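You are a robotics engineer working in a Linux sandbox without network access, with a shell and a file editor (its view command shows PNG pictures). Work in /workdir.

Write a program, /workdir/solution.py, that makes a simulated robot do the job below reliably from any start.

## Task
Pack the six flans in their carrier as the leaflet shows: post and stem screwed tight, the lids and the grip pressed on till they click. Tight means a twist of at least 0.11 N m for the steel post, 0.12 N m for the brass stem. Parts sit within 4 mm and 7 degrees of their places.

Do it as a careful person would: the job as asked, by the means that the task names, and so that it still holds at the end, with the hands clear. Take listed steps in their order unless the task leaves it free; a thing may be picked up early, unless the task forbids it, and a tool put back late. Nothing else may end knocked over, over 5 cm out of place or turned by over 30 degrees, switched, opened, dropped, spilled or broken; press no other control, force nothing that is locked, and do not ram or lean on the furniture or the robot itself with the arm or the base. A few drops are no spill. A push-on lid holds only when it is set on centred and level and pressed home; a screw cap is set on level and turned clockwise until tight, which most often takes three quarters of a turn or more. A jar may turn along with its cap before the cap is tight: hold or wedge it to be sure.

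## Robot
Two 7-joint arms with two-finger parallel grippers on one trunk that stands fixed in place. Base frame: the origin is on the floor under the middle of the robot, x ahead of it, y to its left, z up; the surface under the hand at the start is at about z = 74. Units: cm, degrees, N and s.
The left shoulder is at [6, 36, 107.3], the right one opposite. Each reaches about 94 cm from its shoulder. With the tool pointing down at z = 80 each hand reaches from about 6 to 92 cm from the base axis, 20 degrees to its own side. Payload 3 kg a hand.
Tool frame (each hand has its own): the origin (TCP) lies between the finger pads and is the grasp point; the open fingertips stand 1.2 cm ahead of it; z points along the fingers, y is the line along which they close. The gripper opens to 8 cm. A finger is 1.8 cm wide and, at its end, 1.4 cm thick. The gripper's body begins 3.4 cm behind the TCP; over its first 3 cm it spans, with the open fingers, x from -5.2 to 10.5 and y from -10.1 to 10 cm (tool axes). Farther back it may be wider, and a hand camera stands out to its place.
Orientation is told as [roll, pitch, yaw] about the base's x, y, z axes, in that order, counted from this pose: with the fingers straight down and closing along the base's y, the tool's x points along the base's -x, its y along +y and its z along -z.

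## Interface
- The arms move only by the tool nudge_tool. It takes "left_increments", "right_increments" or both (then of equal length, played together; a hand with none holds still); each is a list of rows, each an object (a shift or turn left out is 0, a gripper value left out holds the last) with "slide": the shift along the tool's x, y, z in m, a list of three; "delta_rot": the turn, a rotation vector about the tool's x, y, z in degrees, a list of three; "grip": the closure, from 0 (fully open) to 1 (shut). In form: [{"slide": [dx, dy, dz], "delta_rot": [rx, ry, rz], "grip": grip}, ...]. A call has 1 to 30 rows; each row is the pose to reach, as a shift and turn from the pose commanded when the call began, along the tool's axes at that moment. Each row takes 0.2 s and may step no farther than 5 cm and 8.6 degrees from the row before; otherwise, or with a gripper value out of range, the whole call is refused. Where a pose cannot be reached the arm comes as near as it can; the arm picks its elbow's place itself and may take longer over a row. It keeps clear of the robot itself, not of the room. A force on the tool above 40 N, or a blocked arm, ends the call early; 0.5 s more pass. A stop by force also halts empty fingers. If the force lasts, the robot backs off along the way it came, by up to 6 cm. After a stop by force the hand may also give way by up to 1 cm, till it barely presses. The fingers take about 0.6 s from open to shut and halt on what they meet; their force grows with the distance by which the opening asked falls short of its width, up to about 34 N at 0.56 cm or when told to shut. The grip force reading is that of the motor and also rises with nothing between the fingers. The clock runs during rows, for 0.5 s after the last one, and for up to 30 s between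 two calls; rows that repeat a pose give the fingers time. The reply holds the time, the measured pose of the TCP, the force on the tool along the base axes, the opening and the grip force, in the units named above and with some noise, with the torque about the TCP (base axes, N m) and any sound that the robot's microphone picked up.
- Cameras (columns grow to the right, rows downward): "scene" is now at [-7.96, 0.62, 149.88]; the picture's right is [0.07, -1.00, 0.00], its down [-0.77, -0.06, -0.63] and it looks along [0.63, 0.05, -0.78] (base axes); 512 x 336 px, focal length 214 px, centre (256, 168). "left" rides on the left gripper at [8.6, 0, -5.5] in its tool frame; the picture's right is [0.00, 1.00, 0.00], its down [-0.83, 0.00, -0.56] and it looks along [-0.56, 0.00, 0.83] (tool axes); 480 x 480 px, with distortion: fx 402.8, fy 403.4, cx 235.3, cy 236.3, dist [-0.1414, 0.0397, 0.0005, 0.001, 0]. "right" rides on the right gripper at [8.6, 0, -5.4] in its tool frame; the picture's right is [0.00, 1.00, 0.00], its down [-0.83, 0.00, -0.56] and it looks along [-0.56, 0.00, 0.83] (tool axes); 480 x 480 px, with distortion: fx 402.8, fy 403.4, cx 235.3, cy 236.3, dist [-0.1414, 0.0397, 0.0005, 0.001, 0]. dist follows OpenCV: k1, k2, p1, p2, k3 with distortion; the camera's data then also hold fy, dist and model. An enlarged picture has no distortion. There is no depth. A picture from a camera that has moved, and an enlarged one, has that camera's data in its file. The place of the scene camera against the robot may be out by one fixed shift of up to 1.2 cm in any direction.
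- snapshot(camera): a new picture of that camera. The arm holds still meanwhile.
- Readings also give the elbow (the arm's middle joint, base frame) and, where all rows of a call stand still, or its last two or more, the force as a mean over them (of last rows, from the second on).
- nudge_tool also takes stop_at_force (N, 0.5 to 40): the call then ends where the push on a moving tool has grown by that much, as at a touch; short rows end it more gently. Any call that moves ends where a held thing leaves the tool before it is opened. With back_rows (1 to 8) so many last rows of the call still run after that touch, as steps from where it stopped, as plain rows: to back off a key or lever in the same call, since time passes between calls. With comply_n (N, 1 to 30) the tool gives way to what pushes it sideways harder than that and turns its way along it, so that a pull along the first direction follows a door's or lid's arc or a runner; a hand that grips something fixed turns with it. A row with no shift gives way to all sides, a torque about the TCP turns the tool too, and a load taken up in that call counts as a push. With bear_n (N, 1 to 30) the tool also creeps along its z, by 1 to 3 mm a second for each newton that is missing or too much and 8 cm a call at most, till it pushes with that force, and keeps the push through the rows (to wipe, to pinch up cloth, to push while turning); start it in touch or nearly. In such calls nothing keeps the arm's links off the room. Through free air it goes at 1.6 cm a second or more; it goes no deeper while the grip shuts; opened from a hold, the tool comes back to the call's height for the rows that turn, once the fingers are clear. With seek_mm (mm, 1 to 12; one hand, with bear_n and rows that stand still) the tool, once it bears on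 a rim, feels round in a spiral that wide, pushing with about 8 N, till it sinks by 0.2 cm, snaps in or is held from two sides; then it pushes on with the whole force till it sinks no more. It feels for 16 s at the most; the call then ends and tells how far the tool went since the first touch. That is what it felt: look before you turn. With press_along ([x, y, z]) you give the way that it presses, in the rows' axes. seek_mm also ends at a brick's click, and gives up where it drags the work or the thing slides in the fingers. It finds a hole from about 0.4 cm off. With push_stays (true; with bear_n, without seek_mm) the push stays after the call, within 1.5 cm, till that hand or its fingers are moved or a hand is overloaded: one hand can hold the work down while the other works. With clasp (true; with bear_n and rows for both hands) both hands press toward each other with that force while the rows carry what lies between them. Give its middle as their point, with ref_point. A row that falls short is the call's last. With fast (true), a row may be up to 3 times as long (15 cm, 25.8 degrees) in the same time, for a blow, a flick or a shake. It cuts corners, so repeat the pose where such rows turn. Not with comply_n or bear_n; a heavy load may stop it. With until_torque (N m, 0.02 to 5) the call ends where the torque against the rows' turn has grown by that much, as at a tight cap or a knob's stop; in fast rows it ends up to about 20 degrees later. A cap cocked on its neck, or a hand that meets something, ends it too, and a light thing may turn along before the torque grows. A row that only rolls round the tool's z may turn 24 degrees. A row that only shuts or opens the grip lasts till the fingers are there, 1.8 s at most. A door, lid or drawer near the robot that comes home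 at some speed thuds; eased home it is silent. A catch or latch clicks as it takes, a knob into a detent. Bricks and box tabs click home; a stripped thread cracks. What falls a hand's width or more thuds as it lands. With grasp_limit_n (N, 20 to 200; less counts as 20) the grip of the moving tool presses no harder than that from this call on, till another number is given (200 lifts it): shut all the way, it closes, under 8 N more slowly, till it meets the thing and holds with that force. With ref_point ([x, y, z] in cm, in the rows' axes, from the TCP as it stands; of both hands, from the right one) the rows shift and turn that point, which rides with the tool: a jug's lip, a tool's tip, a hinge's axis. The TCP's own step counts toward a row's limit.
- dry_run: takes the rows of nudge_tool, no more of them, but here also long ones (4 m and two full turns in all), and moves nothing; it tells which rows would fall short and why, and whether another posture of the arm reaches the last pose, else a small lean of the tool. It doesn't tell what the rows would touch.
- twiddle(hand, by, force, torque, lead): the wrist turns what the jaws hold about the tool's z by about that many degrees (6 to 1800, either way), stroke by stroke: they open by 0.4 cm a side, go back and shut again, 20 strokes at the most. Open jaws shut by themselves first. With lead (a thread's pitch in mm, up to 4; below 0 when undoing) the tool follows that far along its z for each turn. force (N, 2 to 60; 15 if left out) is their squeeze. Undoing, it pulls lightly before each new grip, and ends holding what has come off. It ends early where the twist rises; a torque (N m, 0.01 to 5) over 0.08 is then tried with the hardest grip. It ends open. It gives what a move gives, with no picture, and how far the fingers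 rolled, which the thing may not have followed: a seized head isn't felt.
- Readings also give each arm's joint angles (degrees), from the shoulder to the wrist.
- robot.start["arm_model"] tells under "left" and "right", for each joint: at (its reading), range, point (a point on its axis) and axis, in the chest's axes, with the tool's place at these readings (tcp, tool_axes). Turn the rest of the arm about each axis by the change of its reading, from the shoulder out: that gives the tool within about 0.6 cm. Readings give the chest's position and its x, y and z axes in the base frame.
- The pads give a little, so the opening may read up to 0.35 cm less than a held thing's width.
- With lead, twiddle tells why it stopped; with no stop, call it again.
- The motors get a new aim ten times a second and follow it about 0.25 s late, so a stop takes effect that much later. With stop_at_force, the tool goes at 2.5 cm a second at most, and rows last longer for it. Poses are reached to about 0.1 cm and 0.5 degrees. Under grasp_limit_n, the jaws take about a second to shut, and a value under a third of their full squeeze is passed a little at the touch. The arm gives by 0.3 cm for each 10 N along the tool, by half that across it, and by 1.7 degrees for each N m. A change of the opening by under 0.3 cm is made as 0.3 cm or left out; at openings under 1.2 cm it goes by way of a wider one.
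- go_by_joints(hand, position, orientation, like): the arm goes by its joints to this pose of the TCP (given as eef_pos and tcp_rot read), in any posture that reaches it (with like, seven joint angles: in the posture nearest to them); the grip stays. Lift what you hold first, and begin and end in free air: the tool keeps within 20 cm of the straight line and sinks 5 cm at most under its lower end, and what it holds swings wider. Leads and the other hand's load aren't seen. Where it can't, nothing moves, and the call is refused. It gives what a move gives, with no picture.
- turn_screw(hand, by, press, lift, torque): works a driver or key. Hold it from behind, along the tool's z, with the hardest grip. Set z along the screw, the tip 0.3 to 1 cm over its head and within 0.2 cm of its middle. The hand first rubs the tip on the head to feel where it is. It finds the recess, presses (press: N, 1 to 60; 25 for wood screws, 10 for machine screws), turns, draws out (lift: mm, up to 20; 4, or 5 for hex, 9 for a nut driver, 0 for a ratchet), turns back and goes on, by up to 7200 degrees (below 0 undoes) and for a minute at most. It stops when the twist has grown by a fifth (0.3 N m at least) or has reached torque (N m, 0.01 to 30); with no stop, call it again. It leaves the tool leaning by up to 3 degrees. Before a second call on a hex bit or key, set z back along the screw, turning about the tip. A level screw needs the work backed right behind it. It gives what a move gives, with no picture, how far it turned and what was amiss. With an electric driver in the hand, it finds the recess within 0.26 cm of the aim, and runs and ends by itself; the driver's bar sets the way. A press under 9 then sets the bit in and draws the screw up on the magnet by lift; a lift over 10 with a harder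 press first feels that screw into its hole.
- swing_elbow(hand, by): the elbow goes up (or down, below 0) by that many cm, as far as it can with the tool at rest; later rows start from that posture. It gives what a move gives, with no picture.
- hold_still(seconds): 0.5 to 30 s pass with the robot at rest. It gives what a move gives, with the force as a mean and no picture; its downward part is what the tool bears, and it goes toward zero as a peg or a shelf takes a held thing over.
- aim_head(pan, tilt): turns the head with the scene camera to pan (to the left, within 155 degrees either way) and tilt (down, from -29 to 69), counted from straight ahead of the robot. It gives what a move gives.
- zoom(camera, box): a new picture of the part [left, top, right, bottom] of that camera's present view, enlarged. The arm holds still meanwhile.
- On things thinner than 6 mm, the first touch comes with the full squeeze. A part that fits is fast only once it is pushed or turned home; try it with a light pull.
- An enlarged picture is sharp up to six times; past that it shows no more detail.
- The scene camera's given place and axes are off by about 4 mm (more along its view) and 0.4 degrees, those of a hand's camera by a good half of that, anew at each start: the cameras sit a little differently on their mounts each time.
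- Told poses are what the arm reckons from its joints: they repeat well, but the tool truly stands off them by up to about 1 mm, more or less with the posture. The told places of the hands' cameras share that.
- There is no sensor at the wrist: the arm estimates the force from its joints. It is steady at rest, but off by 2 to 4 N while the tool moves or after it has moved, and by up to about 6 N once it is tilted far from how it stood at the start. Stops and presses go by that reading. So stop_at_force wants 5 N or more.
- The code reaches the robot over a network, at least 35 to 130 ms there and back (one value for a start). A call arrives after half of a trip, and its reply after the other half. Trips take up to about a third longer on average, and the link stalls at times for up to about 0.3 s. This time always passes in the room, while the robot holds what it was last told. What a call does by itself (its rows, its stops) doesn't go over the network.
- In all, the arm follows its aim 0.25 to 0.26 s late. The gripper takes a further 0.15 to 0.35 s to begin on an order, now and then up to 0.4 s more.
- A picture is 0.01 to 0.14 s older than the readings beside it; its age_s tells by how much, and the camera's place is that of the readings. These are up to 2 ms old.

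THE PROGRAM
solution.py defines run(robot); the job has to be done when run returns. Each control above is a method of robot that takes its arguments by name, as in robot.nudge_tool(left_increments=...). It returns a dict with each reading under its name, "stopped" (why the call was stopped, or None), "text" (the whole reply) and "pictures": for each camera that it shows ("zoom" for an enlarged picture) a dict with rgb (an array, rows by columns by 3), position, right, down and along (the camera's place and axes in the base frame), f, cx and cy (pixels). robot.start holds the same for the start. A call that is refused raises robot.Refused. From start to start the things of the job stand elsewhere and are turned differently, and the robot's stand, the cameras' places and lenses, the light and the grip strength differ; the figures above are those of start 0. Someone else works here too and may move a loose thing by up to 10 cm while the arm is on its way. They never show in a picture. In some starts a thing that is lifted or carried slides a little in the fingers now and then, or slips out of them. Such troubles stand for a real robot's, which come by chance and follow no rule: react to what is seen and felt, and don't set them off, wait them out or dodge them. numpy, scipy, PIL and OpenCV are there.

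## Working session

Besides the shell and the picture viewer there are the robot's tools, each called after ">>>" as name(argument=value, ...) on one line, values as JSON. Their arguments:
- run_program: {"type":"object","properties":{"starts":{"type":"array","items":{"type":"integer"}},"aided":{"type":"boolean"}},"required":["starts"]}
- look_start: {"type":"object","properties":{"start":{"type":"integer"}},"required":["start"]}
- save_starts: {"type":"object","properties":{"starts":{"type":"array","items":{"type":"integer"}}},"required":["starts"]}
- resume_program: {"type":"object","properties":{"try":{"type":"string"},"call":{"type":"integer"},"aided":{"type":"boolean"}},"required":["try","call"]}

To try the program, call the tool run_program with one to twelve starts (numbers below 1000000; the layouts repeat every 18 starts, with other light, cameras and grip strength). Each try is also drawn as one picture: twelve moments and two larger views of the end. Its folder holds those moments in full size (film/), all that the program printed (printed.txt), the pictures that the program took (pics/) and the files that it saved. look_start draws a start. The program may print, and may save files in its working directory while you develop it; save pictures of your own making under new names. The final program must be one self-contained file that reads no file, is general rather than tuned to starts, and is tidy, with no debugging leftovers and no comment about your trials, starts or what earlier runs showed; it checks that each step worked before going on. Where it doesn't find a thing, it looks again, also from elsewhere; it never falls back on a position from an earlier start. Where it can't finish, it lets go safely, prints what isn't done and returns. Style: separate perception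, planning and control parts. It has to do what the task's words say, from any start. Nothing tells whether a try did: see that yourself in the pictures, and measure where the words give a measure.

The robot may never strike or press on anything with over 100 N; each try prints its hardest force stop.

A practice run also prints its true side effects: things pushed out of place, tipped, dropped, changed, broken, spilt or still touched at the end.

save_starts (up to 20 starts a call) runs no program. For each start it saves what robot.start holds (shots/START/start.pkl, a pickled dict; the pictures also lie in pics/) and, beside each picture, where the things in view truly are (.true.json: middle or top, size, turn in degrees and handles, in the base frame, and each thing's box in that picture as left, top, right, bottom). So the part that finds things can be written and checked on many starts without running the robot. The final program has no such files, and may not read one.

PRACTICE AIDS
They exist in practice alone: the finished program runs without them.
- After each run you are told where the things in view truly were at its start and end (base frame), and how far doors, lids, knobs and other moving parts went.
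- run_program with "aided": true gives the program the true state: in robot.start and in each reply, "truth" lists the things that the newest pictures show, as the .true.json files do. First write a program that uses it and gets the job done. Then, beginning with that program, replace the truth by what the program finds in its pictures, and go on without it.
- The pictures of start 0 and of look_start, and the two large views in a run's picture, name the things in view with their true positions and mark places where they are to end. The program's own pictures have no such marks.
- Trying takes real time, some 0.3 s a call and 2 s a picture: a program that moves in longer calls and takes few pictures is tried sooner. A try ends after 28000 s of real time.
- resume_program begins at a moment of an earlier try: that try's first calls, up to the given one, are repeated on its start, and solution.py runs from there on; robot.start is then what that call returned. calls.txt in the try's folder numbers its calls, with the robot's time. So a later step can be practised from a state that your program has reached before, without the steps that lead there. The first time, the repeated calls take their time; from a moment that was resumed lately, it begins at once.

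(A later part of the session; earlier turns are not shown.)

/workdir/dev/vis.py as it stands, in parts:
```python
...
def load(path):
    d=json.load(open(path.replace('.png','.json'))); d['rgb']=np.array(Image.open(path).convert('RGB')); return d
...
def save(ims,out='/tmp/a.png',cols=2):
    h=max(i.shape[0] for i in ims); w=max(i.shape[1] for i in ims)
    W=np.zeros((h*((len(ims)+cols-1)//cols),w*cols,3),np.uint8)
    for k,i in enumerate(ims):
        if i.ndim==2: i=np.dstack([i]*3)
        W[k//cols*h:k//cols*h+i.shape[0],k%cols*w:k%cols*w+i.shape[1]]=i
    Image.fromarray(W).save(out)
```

View /tmp/a.png

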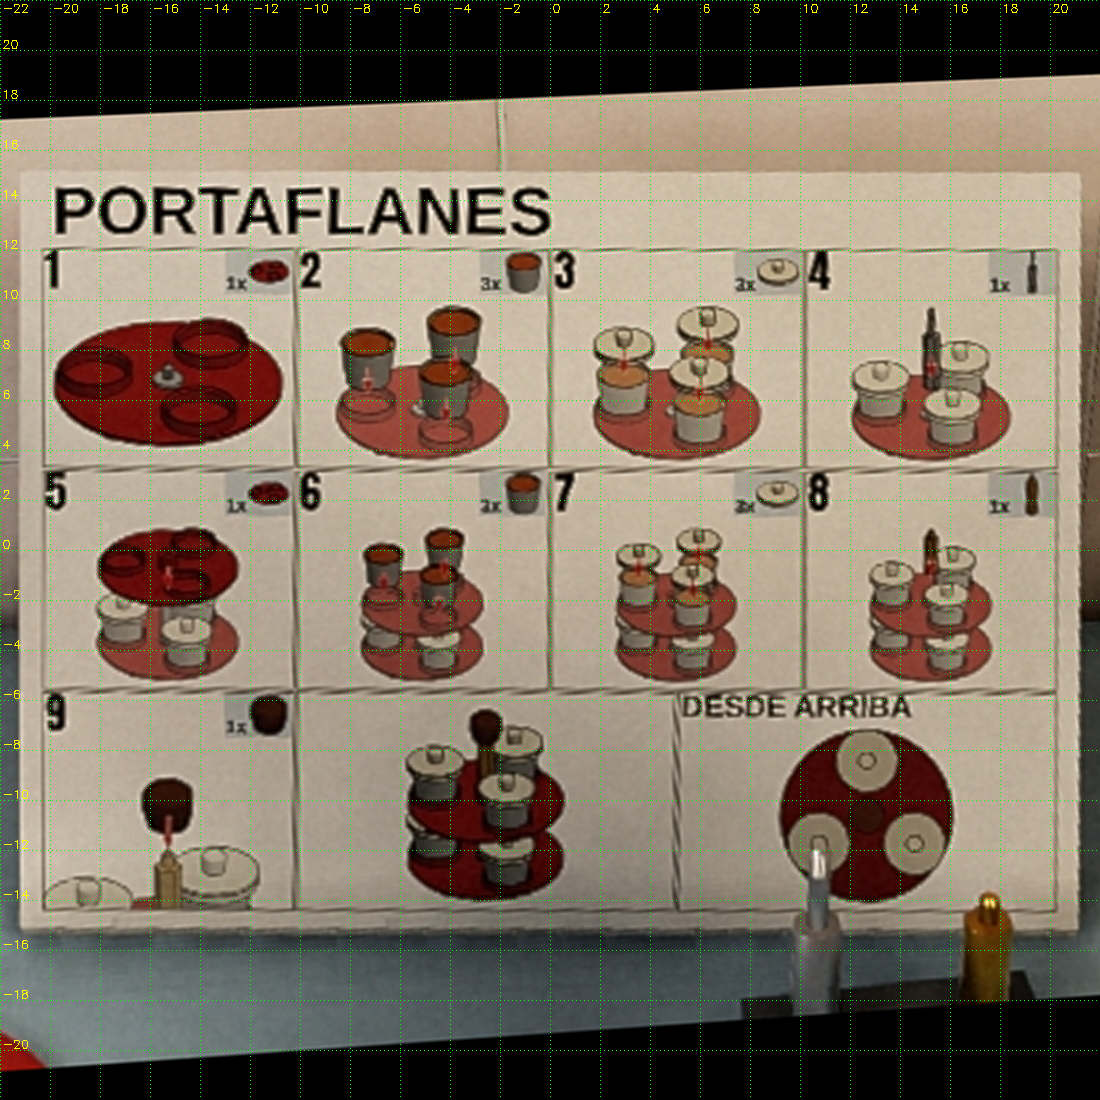

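>>> run_program(starts=[1,5,15], aided=true)

```text
start 1: the program ran to its end; ended at 65 s after 51 calls; force stops 0; side effects: none; picture: runs/010_start1/film.png
truly, at the start (base frame, cm): flan carrier base middle [60.1, -6.0, 75.4], turned 4.0 degrees; upper flan tier middle [69.0, 21.5, 75.2], turned -90.0 degrees; filled flan mould middle [51.1, -24.4, 76.3], turned -70.0 degrees; filled flan mould middle [47.7, -35.7, 76.3], turned -5.0 degrees; filled flan mould middle [65.1, -20.4, 76.3], turned -84.0 degrees; filled flan mould middle [38.3, -13.7, 76.3], turned -101.0 degrees; filled flan mould middle [56.7, -34.1, 76.3], turned -118.0 degrees; filled flan mould middle [79.5, -41.3, 76.3], turned -57.0 degrees; steel post middle [74.1, -17.6, 79.6], turned -83.0 degrees; brass stem middle [74.9, -24.0, 78.1], turned -83.0 degrees; wooden grip middle [40.2, -3.4, 75.6], turned 81.0 degrees; white flan lid middle [38.4, 38.1, 75.1], turned 2.0 degrees; white flan lid middle [50.4, 15.3, 75.1], turned 67.0 degrees; white flan lid middle [71.1, 48.4, 75.1], turned -160.0 degrees; white flan lid middle [45.2, 28.0, 75.1], turned -22.0 degrees; white flan lid middle [83.3, 36.4, 75.1], turned -33.0 degrees
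truly, at the end (base frame, cm): flan carrier base middle [60.1, -6.0, 75.4], turned 4.0 degrees; upper flan tier middle [69.0, 21.5, 75.2], turned -90.0 degrees; filled flan mould middle [51.1, -24.4, 76.3], turned -70.0 degrees; filled flan mould middle [47.7, -35.7, 76.3], turned -5.0 degrees; filled flan mould middle [65.1, -20.4, 76.3], turned -84.0 degrees; filled flan mould middle [38.3, -13.7, 76.3], turned -101.0 degrees; filled flan mould middle [56.7, -34.1, 76.3], turned -118.0 degrees; filled flan mould middle [79.5, -41.3, 76.3], turned -57.0 degrees; steel post middle [74.1, -17.6, 79.6], turned -83.0 degrees; brass stem middle [74.9, -24.0, 78.1], turned -83.0 degrees; wooden grip middle [40.2, -3.4, 75.6], turned 81.0 degrees; white flan lid middle [38.4, 38.1, 75.1], turned 2.0 degrees; white flan lid middle [50.4, 15.3, 75.1], turned 67.0 degrees; white flan lid middle [71.1, 48.4, 75.1], turned -160.0 degrees; white flan lid middle [45.2, 28.0, 75.1], turned -22.0 degrees; white flan lid middle [83.3, 36.4, 75.1], turned -33.0 degrees

start 5: the program ran to its end; ended at 64 s after 51 calls; force stops 0; side effects: none; picture: runs/010_start5/film.png
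truly, at the start (base frame, cm): flan carrier base middle [69.7, 6.2, 75.4], turned -92.0 degrees; upper flan tier middle [74.0, 26.5, 75.2], turned -90.0 degrees; filled flan mould middle [60.1, -9.5, 76.3], turned 2.0 degrees; filled flan mould middle [72.2, -24.8, 76.3], turned 90.0 degrees; filled flan mould middle [59.6, -19.8, 76.3], turned 174.0 degrees; filled flan mould middle [48.0, -14.8, 76.3], turned -99.0 degrees; filled flan mould middle [46.7, -33.5, 76.3], turned 117.0 degrees; filled flan mould middle [67.9, -37.3, 76.3], turned 144.0 degrees; steel post middle [78.6, -7.5, 79.6], turned -85.0 degrees; brass stem middle [79.2, -13.9, 78.1], turned -85.0 degrees; wooden grip middle [86.8, -16.2, 75.6], turned 170.0 degrees; white flan lid middle [51.2, 21.1, 75.1], turned -167.0 degrees; white flan lid middle [52.4, 40.4, 75.1], turned -1.0 degrees; white flan lid middle [41.1, 30.7, 75.1], turned 154.0 degrees; white flan lid middle [50.9, 51.2, 75.1], turned 176.0 degrees; white flan lid middle [61.0, 42.6, 75.1], turned -7.0 degrees
truly, at the end (base frame, cm): flan carrier base middle [69.7, 6.2, 75.4], turned -92.0 degrees; upper flan tier middle [74.0, 26.5, 75.2], turned -90.0 degrees; filled flan mould middle [60.1, -9.5, 76.3], turned 2.0 degrees; filled flan mould middle [72.2, -24.8, 76.3], turned 90.0 degrees; filled flan mould middle [59.6, -19.8, 76.3], turned 174.0 degrees; filled flan mould middle [48.0, -14.8, 76.3], turned -99.0 degrees; filled flan mould middle [46.7, -33.5, 76.3], turned 117.0 degrees; filled flan mould middle [67.9, -37.3, 76.3], turned 144.0 degrees; steel post middle [78.6, -7.5, 79.6], turned -85.0 degrees; brass stem middle [79.2, -13.9, 78.1], turned -85.0 degrees; wooden grip middle [86.8, -16.2, 75.6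], turned 170.0 degrees; white flan lid middle [51.2, 21.1, 75.1], turned -167.0 degrees; white flan lid middle [52.4, 40.4, 75.1], turned -1.0 degrees; white flan lid middle [41.1, 30.7, 75.1], turned 154.0 degrees; white flan lid middle [50.9, 51.2, 75.1], turned 176.0 degrees; white flan lid middle [61.0, 42.6, 75.1], turned -7.0 degrees

start 15: the program ran to its end; ended at 62 s after 49 calls; force stops 0; side effects: none; picture: runs/010_start15/film.png
truly, at the start (base frame, cm): flan carrier base middle [61.3, 10.7, 75.4], turned -92.0 degrees; upper flan tier middle [70.4, 33.2, 75.2], turned -87.0 degrees; filled flan mould middle [55.0, -11.8, 76.3], turned 159.0 degrees; filled flan mould middle [42.2, 6.1, 76.3], turned 50.0 degrees; filled flan mould middle [47.1, -20.3, 76.3], turned -94.0 degrees; filled flan mould middle [65.5, -8.2, 76.3], turned -39.0 degrees; filled flan mould middle [44.4, -5.0, 76.3], turned 25.0 degrees; filled flan mould middle [58.7, -27.3, 76.3], turned -159.0 degrees; steel post middle [76.2, 4.3, 79.6], turned -84.0 degrees; brass stem middle [76.9, -2.0, 78.1], turned -84.0 degrees; wooden grip middle [75.7, 18.6, 75.6], turned 68.0 degrees; white flan lid middle [43.8, 21.5, 75.1], turned 3.0 degrees; white flan lid middle [54.3, 28.2, 75.1], turned 35.0 degrees; white flan lid middle [33.5, 37.6, 75.1], turned -61.0 degrees; white flan lid middle [78.4, 57.5, 75.1], turned -74.0 degrees; white flan lid middle [87.8, 42.9, 75.1], turned 67.0 degrees
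truly, at the end (base frame, cm): flan carrier base middle [61.3, 10.7, 75.4], turned -92.0 degrees; upper flan tier middle [70.4, 33.2, 75.2], turned -87.0 degrees; filled flan mould middle [55.0, -11.8, 76.3], turned 159.0 degrees; filled flan mould middle [42.2, 6.1, 76.3], turned 50.0 degrees; filled flan mould middle [47.1, -20.3, 76.3], turned -94.0 degrees; filled flan mould middle [65.5, -8.2, 76.3], turned -39.0 degrees; filled flan mould middle [44.4, -5.0, 76.3], turned 25.0 degrees; filled flan mould middle [58.7, -27.3, 76.3], turned -159.0 degrees; steel post middle [76.2, 4.3, 79.6], turned -84.0 degrees; brass stem middle [76.9, -2.0, 78.1], turned -84.0 degrees; wooden grip middle [75.7, 18.6, 75.6], turned 68.0 degrees; white flan lid middle [43.8, 21.5, 75.1], turned 3.0 degrees; white flan lid middle [54.3, 28.2, 75.1], turned 35.0 degrees; white flan lid middle [33.5, 37.6, 75.1], turned -61.0 degrees; white flan lid middle [78.4, 57.5, 75.1], turned -74.0 degrees; white flan lid middle [87.8, 42.9, 75.1], turned 67.0 degrees
```

```bash
cd /workdir; ls -lt --time-style=full-iso runs/*/log.pkl
```

```text
-rw-r--r-- 1 agent agent 14572292 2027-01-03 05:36:01.459808537 +0000 runs/010_start5/log.pkl
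-rw-r--r-- 1 agent agent 14572292 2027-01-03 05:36:00.955808516 +0000 runs/010_start1/log.pkl
-rw-r--r-- 1 agent agent 13877923 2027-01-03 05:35:58.175808399 +0000 runs/010_start15/log.pkl
```

```bash
cd /workdir && ls && ls dev runs && cat dev/xlib.py && cat dev/vis.py && cat dev/e6.py
```

```text
dev
pics
runs
shots
solution.py
start0
dev:
e1.py
e2.py
e3.py
e4.py
e5.py
e6.py
mont.py
vis.py
xlib.py

runs:
002_start0
003_start0
004_start0
005_start0
006_start0
007_start0
008_start0
009_start0
010_start1
010_start15
010_start5
import numpy as np, cv2, time, pickle
from scipy.spatial.transform import Rotation as Rot
DOWN=np.diag([-1.,1.,-1.])
def rot(yaw=0,pitch=0,roll=0):
    return Rot.from_euler('xyz',[roll,pitch,yaw],degrees=True).as_matrix()@DOWN
class X:
    def __init__(s,robot):
        s.robot=robot; s.r=dict(robot.start); s.last=robot.start
        if 'left_eef_pos' not in s.r: s.up(robot.hold_still(seconds=0.5))
    def up(s,r):
        s.r.update(r); s.last=r; return r
    def pose(s,h):
        a=s.r[h+'_tcp_rot']
        return np.array(s.r[h+'_eef_pos']),rot(a[2],a[1],a[0])
    def show(s,h,tag=''):
        r=s.last
        extra=[l for l in r['text'].split('\n') if not l.startswith(('time','left_','right_','chest','head','left joints','right joints'))]
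        print(tag,'t',s.r['time'],h,s.r[h+'_eef_pos'],s.r[h+'_tcp_rot'],'F',s.r[h+'_wrist_force'],'T',s.r[h+'_wrist_torque'],'w',s.r[h+'_gripper_width'],s.r[h+'_grasp_force'],'|',[e[:150] for e in extra])
    def rows(s,h,wps,grip=None,step=4.0,astep=8.0):
        p0,R0=s.pose(h); out=[]; p,R=p0,R0
        for q,Q in wps:
            q=np.array(q,float)
            if Q is None: Q=R
            rv=Rot.from_matrix(R.T@Q).as_rotvec()
            n=int(max(1,np.ceil(np.linalg.norm(q-p)/step),np.ceil(np.degrees(np.linalg.norm(rv))/astep)))
            for i in range(1,n+1):
                pi=p+(q-p)*i/n; Ri=R@Rot.from_rotvec(rv*i/n).as_matrix()
                row={'slide':(R0.T@(pi-p0)/100).tolist(),'delta_rot':Rot.from_matrix(R0.T@Ri).as_rotvec(degrees=True).tolist()}
                if grip is not None: row['grip']=grip
                out.append(row)
            p,R=q,Q
        return out
    def go(s,h,p,R=None,grip=None,step=4.0,astep=8.0,tag=None,**kw):
        while True:
            rows=s.rows(h,[(p,R)],grip,step,astep)
            r=s.up(s.robot.nudge_tool(**{h+'_increments':rows[:30]},**kw))
            if len(rows)<=30 or r['stopped']: break
        if tag or r['stopped']: s.show(h,tag or 'go')
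        return r
    def rel(s,h,d,**kw):
        p,R=s.pose(h); return s.go(h,p+np.array(d),R,**kw)
    def grip(s,h,w,tag='grip',**kw):
        r=s.up(s.robot.nudge_tool(**{h+'_increments':[{'grip':float(np.clip(1-w/8,0,1))}]},**kw))
        if tag: s.show(h,tag)
        return r
    def still(s,h,n,tag='still',**kw):
        r=s.up(s.robot.nudge_tool(**{h+'_increments':[{}]*n},**kw)); s.show(h,tag); return r
    def campose(s,h):
        p,R=s.pose(h)
        return p+R@[8.55,0,-5.4], R@np.array([[0,1,0],[-.8268,0,-.5625],[-.5625,0,.8268]]).T
    def zoom(s,h,pt,half):
        if h=='scene':
            c=s.scene; C=np.array(c['position']); A=np.array([c['right'],c['down'],c['along']]).T
            v=A.T@(np.array(pt)-C); u=c['f']*v[:2]/v[2]+[c['cx'],c['cy']]; k=c['f']*half/v[2]
            box=[u[0]-k*1.52,u[1]-k,u[0]+k*1.52,u[1]+k]
        else:
            C,A=s.campose(h); v=A.T@(np.array(pt)-C); u=403*v[:2]/v[2]+[235.3,236.3]; k=403*half/v[2]
            box=np.clip([u[0]-k,u[1]-k,u[0]+k,u[1]+k],0,480)
        return s.up(s.robot.zoom(camera=h,box=[int(round(b)) for b in box]))
    def snap(s,h):
        r=s.up(s.robot.snapshot(camera=h))
        if h=='scene': s.scene=r['pictures']['scene']
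        return r
    def truth(s,*names):
        for t in s.r.get('truth',[]):
            if any(n in t['name'] for n in names) and (t['foot_top_z'][0]>74.6 or 'base' in t['name']): print('   ',t['name'],t['centre'],'yaw',t['yaw'],'tilt',t['tilt'],t['foot_top_z'])
import numpy as np, cv2, json
from PIL import Image
def load(path):
    d=json.load(open(path.replace('.png','.json'))); d['rgb']=np.array(Image.open(path).convert('RGB')); return d
def proj(d,P):
    A=np.array([d['right'],d['down'],d['along']]); v=(np.asarray(P,float)-d['position'])@A.T
    x=v[...,0]/v[...,2]; y=v[...,1]/v[...,2]
    if 'dist' in d:
        k1,k2,p1,p2,k3=d['dist']; r=x*x+y*y; g=1+r*(k1+r*(k2+r*k3))
        x,y=x*g+2*p1*x*y+p2*(r+2*x*x), y*g+p1*(r+2*y*y)+2*p2*x*y
    return np.stack([d['f']*x+d['cx'],d.get('fy',d['f'])*y+d['cy']],-1)
def rect(d,o,ex,ey,half,n=800,grid=1.0):
    t=(np.arange(n)-n/2)/n*2*half
    P=np.array(o)+t[None,:,None]*np.array(ex)-t[:,None,None]*np.array(ey)
    u=proj(d,P).astype(np.float32)-0.5
    im=cv2.remap(d['rgb'],u[...,0],u[...,1],cv2.INTER_CUBIC)
    if grid:
      for g in np.arange(-int(half/grid),int(half/grid)+1)*grid:
        k=int(round(n/2+g/half*n/2))
        if 0<=k<n:
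            im[k,::4]=(0,255,0); im[::4,k]=(0,255,0)
            cv2.putText(im,'%g'%round(g,2),(k+2,12),0,0.4,(255,255,0)); cv2.putText(im,'%g'%round(-g+(o[2] if ey[2]==1 else 0),2),(2,k-2),0,0.4,(255,255,0))
    return im
def side(d,o,half,n=800,grid=0.5):
    v=np.array(o)-d['position']; v[2]=0; v/=np.linalg.norm(v)
    return rect(d,o,[v[1],-v[0],0],[0,0,1],half,n,grid)
def top(d,o,half,n=800,grid=1.0): return rect(d,o,[1,0,0],[0,1,0],half,n,grid)
def save(ims,out='/tmp/a.png',cols=2):
    h=max(i.shape[0] for i in ims); w=max(i.shape[1] for i in ims)
    W=np.zeros((h*((len(ims)+cols-1)//cols),w*cols,3),np.uint8)
    for k,i in enumerate(ims):
        if i.ndim==2: i=np.dstack([i]*3)
        W[k//cols*h:k//cols*h+i.shape[0],k%cols*w:k%cols*w+i.shape[1]]=i
    Image.fromarray(W).save(out)
def P(xy,z): return np.array([xy[0],xy[1],z])
def run(robot):
    import json
    x=X(robot); T=robot.start['truth']; log=[]
    def get(n): return [t for t in T if n in t['name']]
    def both(l,r):
        a=x.rows('left',[l]); b=x.rows('right',[r]); n=max(len(a),len(b))
        x.up(robot.nudge_tool(left_increments=a+[a[-1]]*(n-len(a)),right_increments=b+[b[-1]]*(n-len(b))))
    def keep(tag,h,r,t=None):
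        log.append(dict(tag=tag,hand=h,pic=list(r['pictures'].values())[0],thing=t,pose=x.pose(h) if h!='scene' else None,truth=r['truth']))
    PL,PR=([45,52,103],rot()),([45,-52,103],rot())
    both(PL,PR)
    keep('scene','scene',x.snap('scene'))
    B=get('base')[0]; b=np.array(B['centre'])
    keep('sceneL','scene',x.zoom('scene',[58,27,75],25)); keep('sceneR','scene',x.zoom('scene',[58,-27,75],25))
    keep('leaflet','scene',x.zoom('scene',[84,b[1]-2,80],22))
    for h,s in (('right',-1),('left',1)):
        az=np.degrees(np.arctan2(b[1]-36*s,b[0]-6))
        x.go(h,P(b,93),rot(az+s*80))
        for d,z in ((80,88),(-20,88),(-120,88),(-20,82)):
            if z==82: x.go(h,P(b,88),rot(az+s*d))
            x.go(h,P(b,z),rot(az+s*d)); keep('base',h,x.snap(h),B)
        x.go(h,P(b,92),rot())
        if h=='right':
            t=get('steel')[0]; c=np.array(t['centre']); q=c+[-3,0,0]; R=rot(t['yaw']+120)
            x.go(h,P(q,90),R); keep('post',h,x.snap(h),t); keep('postz',h,x.zoom(h,P(c,81),3),t)
            t=get('brass')[0]; c=np.array(t['centre']); q=c+[-2,0,0]
            x.go(h,P(q,88),R); keep('stem',h,x.snap(h),t); keep('stemz',h,x.zoom(h,P(c,80),3),t)
            t=get('wooden')[0]; c=np.array(t['centre'])
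            if c[1]<12:
                q=np.array([min(c[0],72),c[1]]); x.go(h,P(q,88),rot()); keep('grip',h,x.snap(h),t)
            names='mould'
        else:
            t=get('tier')[0]; c=np.array(t['centre'])
            x.go(h,P(c,88),rot()); keep('tier',h,x.snap(h),t)
            names='lid'
        for t in sorted([t for t in get(names) if t['centre'][1]*s>5 and t['centre'][0]<66],key=lambda t:-t['centre'][0])[:2]:
            x.go(h,P(t['centre'],88),rot()); x.go(h,P(t['centre'],85 if h=='right' else 83),rot()); keep(names,h,x.snap(h),t)
        both(PL,PR)
    pickle.dump(log,open('log.pkl','wb'))
```

```bash
cd /workdir && cat dev/e2.py && cat dev/e5.py && cat dev/mont.py && ls shots/0 shots/0/pics
```

```text
B=np.array([52.5,4.3])
def ring(k):
    a=np.radians(261+120*k); return B+5.7*np.array([np.cos(a),np.sin(a)])
def P(xy,z): return np.array([xy[0],xy[1],z])
def run(robot):
    x=X(robot); x.scene=robot.start['pictures']['scene']
    x.go('left',[50,40,100],rot())
    h='right'
    for k,m in enumerate([(53.5,-10.5),(62.8,-17.8),(34.7,-3.6)]):
        x.go(h,P(m,88),rot(),grip=0)
        x.go(h,P(m,84),rot(),tag='above')
        if k==0: x.snap(h); x.zoom(h,P(m,78),4)
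        x.go(h,P(m,77.6),rot(),step=1.5)
        x.go(h,P(m,77.6),rot(),tag='at')
        x.grip(h,0,grasp_limit_n=20)
        x.go(h,P(m,85),rot(),step=1.5,tag='lift')
        x.go(h,P(ring(k),85),rot(),step=2.5)
        x.go(h,P(ring(k),81),rot(),step=2)
        x.go(h,P(ring(k),80.5),rot(),tag='over')
        x.snap(h); x.truth('mould','base')
        x.go(h,P(ring(k),77.9),rot(),step=0.3,stop_at_force=5,tag='down')
        x.grip(h,7)
        x.go(h,P(ring(k),88),rot(),step=2,tag='up')
        x.snap(h); x.truth('mould','base')
    x.go(h,[50,-35,100],rot())
    h='left'
    for k,m in enumerate([(53.1,30),(36.2,14.3),(52.9,42.6)]):
        x.go(h,P(m,88),rot(),grip=0.5)
        x.go(h,P(m,82),rot(),tag='above')
        if k==0: x.snap(h)
        x.go(h,P(m,76.3),rot(),step=1.5)
        x.go(h,P(m,76.3),rot(),tag='at')
        x.grip(h,0,grasp_limit_n=200)
        x.go(h,P(m,85),rot(),step=1.5,tag='lift')
        x.go(h,P(ring(k),85),rot(),step=3)
        x.go(h,P(ring(k),83),rot(),step=2)
        x.go(h,P(ring(k),82.5),rot(),tag='over')
        x.snap(h); x.truth('mould','lid')
        x.go(h,P(ring(k),80.5),rot(),step=0.2,stop_at_force=5,tag='down')
        x.truth('lid')
        if k==0:
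            for i in range(9):
                x.up(robot.nudge_tool(left_increments=[{'slide':[0,0,0.001]}]*3)); x.show(h,'push'); x.truth('lid')
                if x.r['left_wrist_force'][2]>30: break
        elif k==1:
            x.still(h,15,bear_n=28); x.truth('lid')
        else:
            x.still(h,15,bear_n=28,seek_mm=3); x.truth('lid')
        x.grip(h,4)
        x.go(h,P(ring(k),88),rot(),step=2,tag='up')
        x.snap(h); x.truth('mould','base','lid')
    x.go(h,[50,40,100],rot())
    x.zoom('scene',P(B,78),10)
    h='right'; m=(73.6,-5.9); R=rot(8+30)
    x.go(h,P(m,92),R,grip=0.55,tag='above')
    x.snap(h); x.truth('post')
    x.go(h,P(m,81.5),R,step=1.5,stop_at_force=8)
    x.go(h,P(m,81.5),R,tag='at')
    x.grip(h,0,grasp_limit_n=200)
    x.go(h,P(m,91),R,step=1.5,tag='lift')
    x.snap(h); x.truth('post')
    x.go(h,P(B,91),R)
    x.go(h,P(B,85),R,step=2)
    x.go(h,P(B,84.3),R,tag='over')
    x.snap(h); x.truth('post','base')
    x.go(h,P(B,82),R,step=0.2,stop_at_force=5,tag='down')
    x.truth('post','base')
    x.up(robot.twiddle(hand=h,by=1800,force=20,torque=0.16,lead=1.25)); x.show(h,'tw')
    x.snap(h); x.truth('post','base')
B=np.array([52.5,4.3])
def ring(k):
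    a=np.radians(261.5+120*k); return B+5.7*np.array([np.cos(a),np.sin(a)])
def P(xy,z): return np.array([xy[0],xy[1],z])
def run(robot):
    x=X(robot); h='right'
    r=x.up(robot.twiddle(hand=h,by=1800,force=20,torque=0.2,lead=1.25)); x.show(h,'tw'); x.truth('post','base')
    x.rel(h,[0,0,10])
    x.go(h,[50,-35,100],rot())
    h='left'; m=(68.9,29.9)
    x.go(h,P(B,93),rot(21),grip=0.45); x.snap(h); x.zoom(h,P(B,85),2)
    R=rot(11)
    x.go(h,P(m,93),R)
    x.go(h,P(m,79),R,tag='above')
    x.go(h,P(m,76.8),R,step=1,stop_at_force=6,tag='at')
    x.grip(h,0,grasp_limit_n=200)
    x.go(h,P(m,91),R,step=1.5,tag='lift')
    x.snap(h); x.truth('tier')
    R=rot(21.5)
    x.go(h,P(B,91),R,step=2.5)
    x.go(h,P(B,89.5),R,step=1)
    x.go(h,P(B,89.2),R,tag='over')
    x.snap(h); x.truth('tier','post')
    x.go(h,P(B,84.5),R,step=0.3,stop_at_force=6,tag='down')
    x.truth('tier','post')
    if x.pose(h)[0][2]>86:
        x.still(h,10,bear_n=8,seek_mm=4); x.truth('tier')
    x.grip(h,4)
    x.go(h,P(B,96),R,step=2,tag='up')
    x.snap(h); x.truth('tier','post')
    x.go(h,[50,40,100],rot())
    h='right'
    for k,m in enumerate([(43.9,-39.1),(63.7,-38.5),(75.3,-31.6)]):
        R=rot([81,21,-39][k])
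        x.go(h,P(m,96),rot(),grip=0)
        x.go(h,P(m,81),rot())
        x.go(h,P(m,77.6),rot(),step=1)
        x.grip(h,0,grasp_limit_n=20)
        x.go(h,P(m,94),rot(),step=2.5,tag='lift')
        x.go(h,P(ring(k),94),R,step=3.5)
        x.go(h,P(ring(k),88.5),R,step=2)
        x.go(h,P(ring(k),85.7),R,step=0.3,stop_at_force=5,tag='down')
        x.grip(h,7,tag=None)
        x.go(h,P(ring(k),96),R,step=2)
        x.snap(h); x.truth('tier','base')
    x.truth('mould')
    x.go(h,[50,-35,100],rot())
    for k,(h,m) in enumerate([('left',(40.6,40.2)),('left',(66.2,50)),('right',(37.7,-12.7))]):
        if k==2: x.go('left',[50,40,100],rot())
        x.go(h,P(m,96),rot(),grip=0.5)
        x.go(h,P(m,79),rot())
        x.go(h,P(m,76.2),rot(),step=1)
        x.grip(h,0,grasp_limit_n=200)
        x.go(h,P(m,94),rot(),step=3)
        x.go(h,P(ring(k),94),rot(),step=3)
        x.go(h,P(ring(k),90.5),rot(),step=2)
        x.go(h,P(ring(k),90.1),rot(),tag='over')
        x.go(h,P(ring(k),88),rot(),step=0.2,stop_at_force=5,tag='down')
        x.snap(h)
        for f in (12,18,24,30):
            r=x.still(h,6,bear_n=f,**({} if k==0 else {'comply_n':2})); x.truth('tier','base')
            if 'snap' in r['text']: break
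        x.grip(h,4)
        x.go(h,P(ring(k),96),rot(),step=2,tag='up')
        x.snap(h); x.truth('tier','base')
    x.truth('lid')
    h='right'; m=(74.5,-12.3); R=rot(8+30)
    x.go(h,P(B,97),R,grip=0.55); x.snap(h); x.zoom(h,P(B,85),2)
    x.go(h,P(m,97),R)
    x.go(h,P(m,87),R,tag='above')
    x.snap(h); x.truth('stem')
    x.go(h,P(m,80.0),R,step=1.5,tag='at')
    x.grip(h,0,grasp_limit_n=200)
    x.go(h,P(m,97),R,step=1.5,tag='lift')
    x.snap(h); x.truth('stem')
    x.go(h,P(B,97),R)
    x.go(h,P(B,92.5),R,step=2)
    x.go(h,P(B,91.9),R,tag='over')
    x.snap(h); x.truth('stem','post','base')
    x.go(h,P(B,90),R,step=0.2,stop_at_force=5,tag='down')
    x.truth('stem','post','base')
    for i in range(3):
        r=x.up(robot.twiddle(hand=h,by=1800,force=20,torque=0.2,lead=1.25)); x.show(h,'tw'); x.truth('stem','post','base','tier')
        if r['stopped']: break
    x.rel(h,[0,0,9])
    m=(66.4,3.4);R=rot(180)
    x.go(h,P(B,100),rot(60),grip=0.3); x.snap(h)
import sys
from PIL import Image, ImageDraw
# usage: mont.py out cols scale files...
out,cols,scale=sys.argv[1],int(sys.argv[2]),float(sys.argv[3])
fs=sys.argv[4:]
ims=[Image.open(f).convert('RGB') for f in fs]
ims=[i.resize((int(i.width*scale),int(i.height*scale)),Image.LANCZOS) for i in ims]
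w=max(i.width for i in ims);h=max(i.height for i in ims)
W=Image.new('RGB',(w*cols,h*((len(ims)+cols-1)//cols)))
for k,i in enumerate(ims):
    ImageDraw.Draw(i).text((3,3),fs[k].split('/')[-1],fill=(255,255,0))
    W.paste(i,((k%cols)*w,(k//cols)*h))
W.save(out)
shots/0:
pics
start.pkl

shots/0/pics:
000_left.json
000_left.png
000_left.true.json
000_right.json
000_right.png
000_right.true.json
000_scene.json
000_scene.png
000_scene.true.json
```

```bash
cd /workdir && cat > dev/showlog.py <<'E'
import sys,pickle,cv2,numpy as np
sys.path.insert(0,'dev'); import vis
L=pickle.load(open(sys.argv[1],'rb'))
ims=[]
for e in L:
    im=e['pic']['rgb'].copy(); im=cv2.resize(im,None,fx=380/im.shape[1],fy=380/im.shape[1],interpolation=cv2.INTER_AREA)
    cv2.putText(im,e['tag']+' '+e['hand'],(3,14),0,0.5,(255,255,0)); ims.append(im)
vis.save(ims,cols=5)
E
python dev/showlog.py runs/010_start5/log.pkl; cat shots/0/pics/000_scene.true.json | head -c 2500
```

```text
{"time_s": 0.0, "things": [{"name": "flan carrier base", "centre": [52.5, 4.3, 75.4], "size": [17.8, 17.8, 2.8], "yaw": 171.0, "tilt": 0, "foot_top_z": [74.0, 76.8], "box": [241, 152, 280, 184]}, {"name": "upper flan tier", "centre": [68.9, 29.9, 75.2], "size": [17.8, 17.8, 2.4], "yaw": -79.0, "tilt": 0, "foot_top_z": [74.0, 76.4], "box": [195, 127, 230, 153]}, {"name": "filled flan mould", "centre": [53.5, -10.5, 76.3], "size": [5.7, 5.7, 4.6], "yaw": -90.0, "tilt": 0, "foot_top_z": [74.0, 78.6], "box": [288, 158, 301, 173]}, {"name": "filled flan mould", "centre": [43.9, -39.1, 76.3], "size": [5.7, 5.7, 4.6], "yaw": -36.0, "tilt": 0, "foot_top_z": [74.0, 78.6], "box": [357, 180, 374, 196]}, {"name": "filled flan mould", "centre": [63.7, -38.5, 76.3], "size": [5.7, 5.7, 4.6], "yaw": 34.0, "tilt": 0, "foot_top_z": [74.0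, 78.6], "box": [347, 146, 361, 160]}, {"name": "filled flan mould", "centre": [34.7, -3.6, 76.3], "size": [5.7, 5.7, 4.6], "yaw": -173.0, "tilt": 0, "foot_top_z": [74.0, 78.6], "box": [271, 192, 285, 210]}, {"name": "filled flan mould", "centre": [75.3, -31.6, 76.3], "size": [5.7, 5.7, 4.6], "yaw": 128.0, "tilt": 0, "foot_top_z": [74.0, 78.6], "box": [329, 129, 342, 142]}, {"name": "filled flan mould", "centre": [62.8, -17.8, 76.3], "size": [5.7, 5.7, 4.6], "yaw": -30.0, "tilt": 0, "foot_top_z": [74.0, 78.6], "box": [303, 144, 316, 159]}, {"name": "steel post", "centre": [73.6, -5.9, 79.6], "size": [1.9, 1.6, 10.3], "yaw": -82.0, "tilt": 0, "foot_top_z": [74.5, 84.8], "box": [282, 121, 286, 137]}, {"name": "brass stem", "centre": [74.5, -12.3, 78.1], "size": [1.9, 1.6, 7.3], "yaw": -82.0, "tilt": 0, "foot_top_z": [74.5, 81.8], "box": [294, 126, 299, 136]}, {"name": "wooden grip", "centre": [66.4, 3.4, 75.6], "size": [3.6, 3.6, 3.2], "yaw": 94.0, "tilt": 0, "foot_top_z": [74.0, 77.2], "box": [261, 141, 268, 149]}, {"name": "white flan lid", "centre": [53.1, 30.0, 75.1], "size": [6.4, 6.4, 2.3], "yaw": -88.0, "tilt": 0, "foot_top_z": [74.0, 76.3], "box": [198, 158, 212, 169]}, {"name": "white flan lid", "centre": [40.6, 40.2, 75.1], "size": [6.4, 6.4, 2.3], "yaw": -11.0, "tilt": 0, "foot_top_z": [74.0, 76.3], "box": [167, 178, 183, 191]}, {"name": "white flan lid", "centre": [52.9, 42.6, 75.1], "size": [6.4, 6.4, 2.3], "yaw": -98.0, "tilt": 0, "foot_top_z": [74.0, 76.3], "box": [171, 156, 185, 168]}, {"name": "white flan lid", "centre": [36.2, 14.3, 75.1], "size": [6.4, 6.4, 2.3], "yaw": 139.0, "tilt": 0, "foot_top_z": [74.0, 76.3], "box": [2
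```

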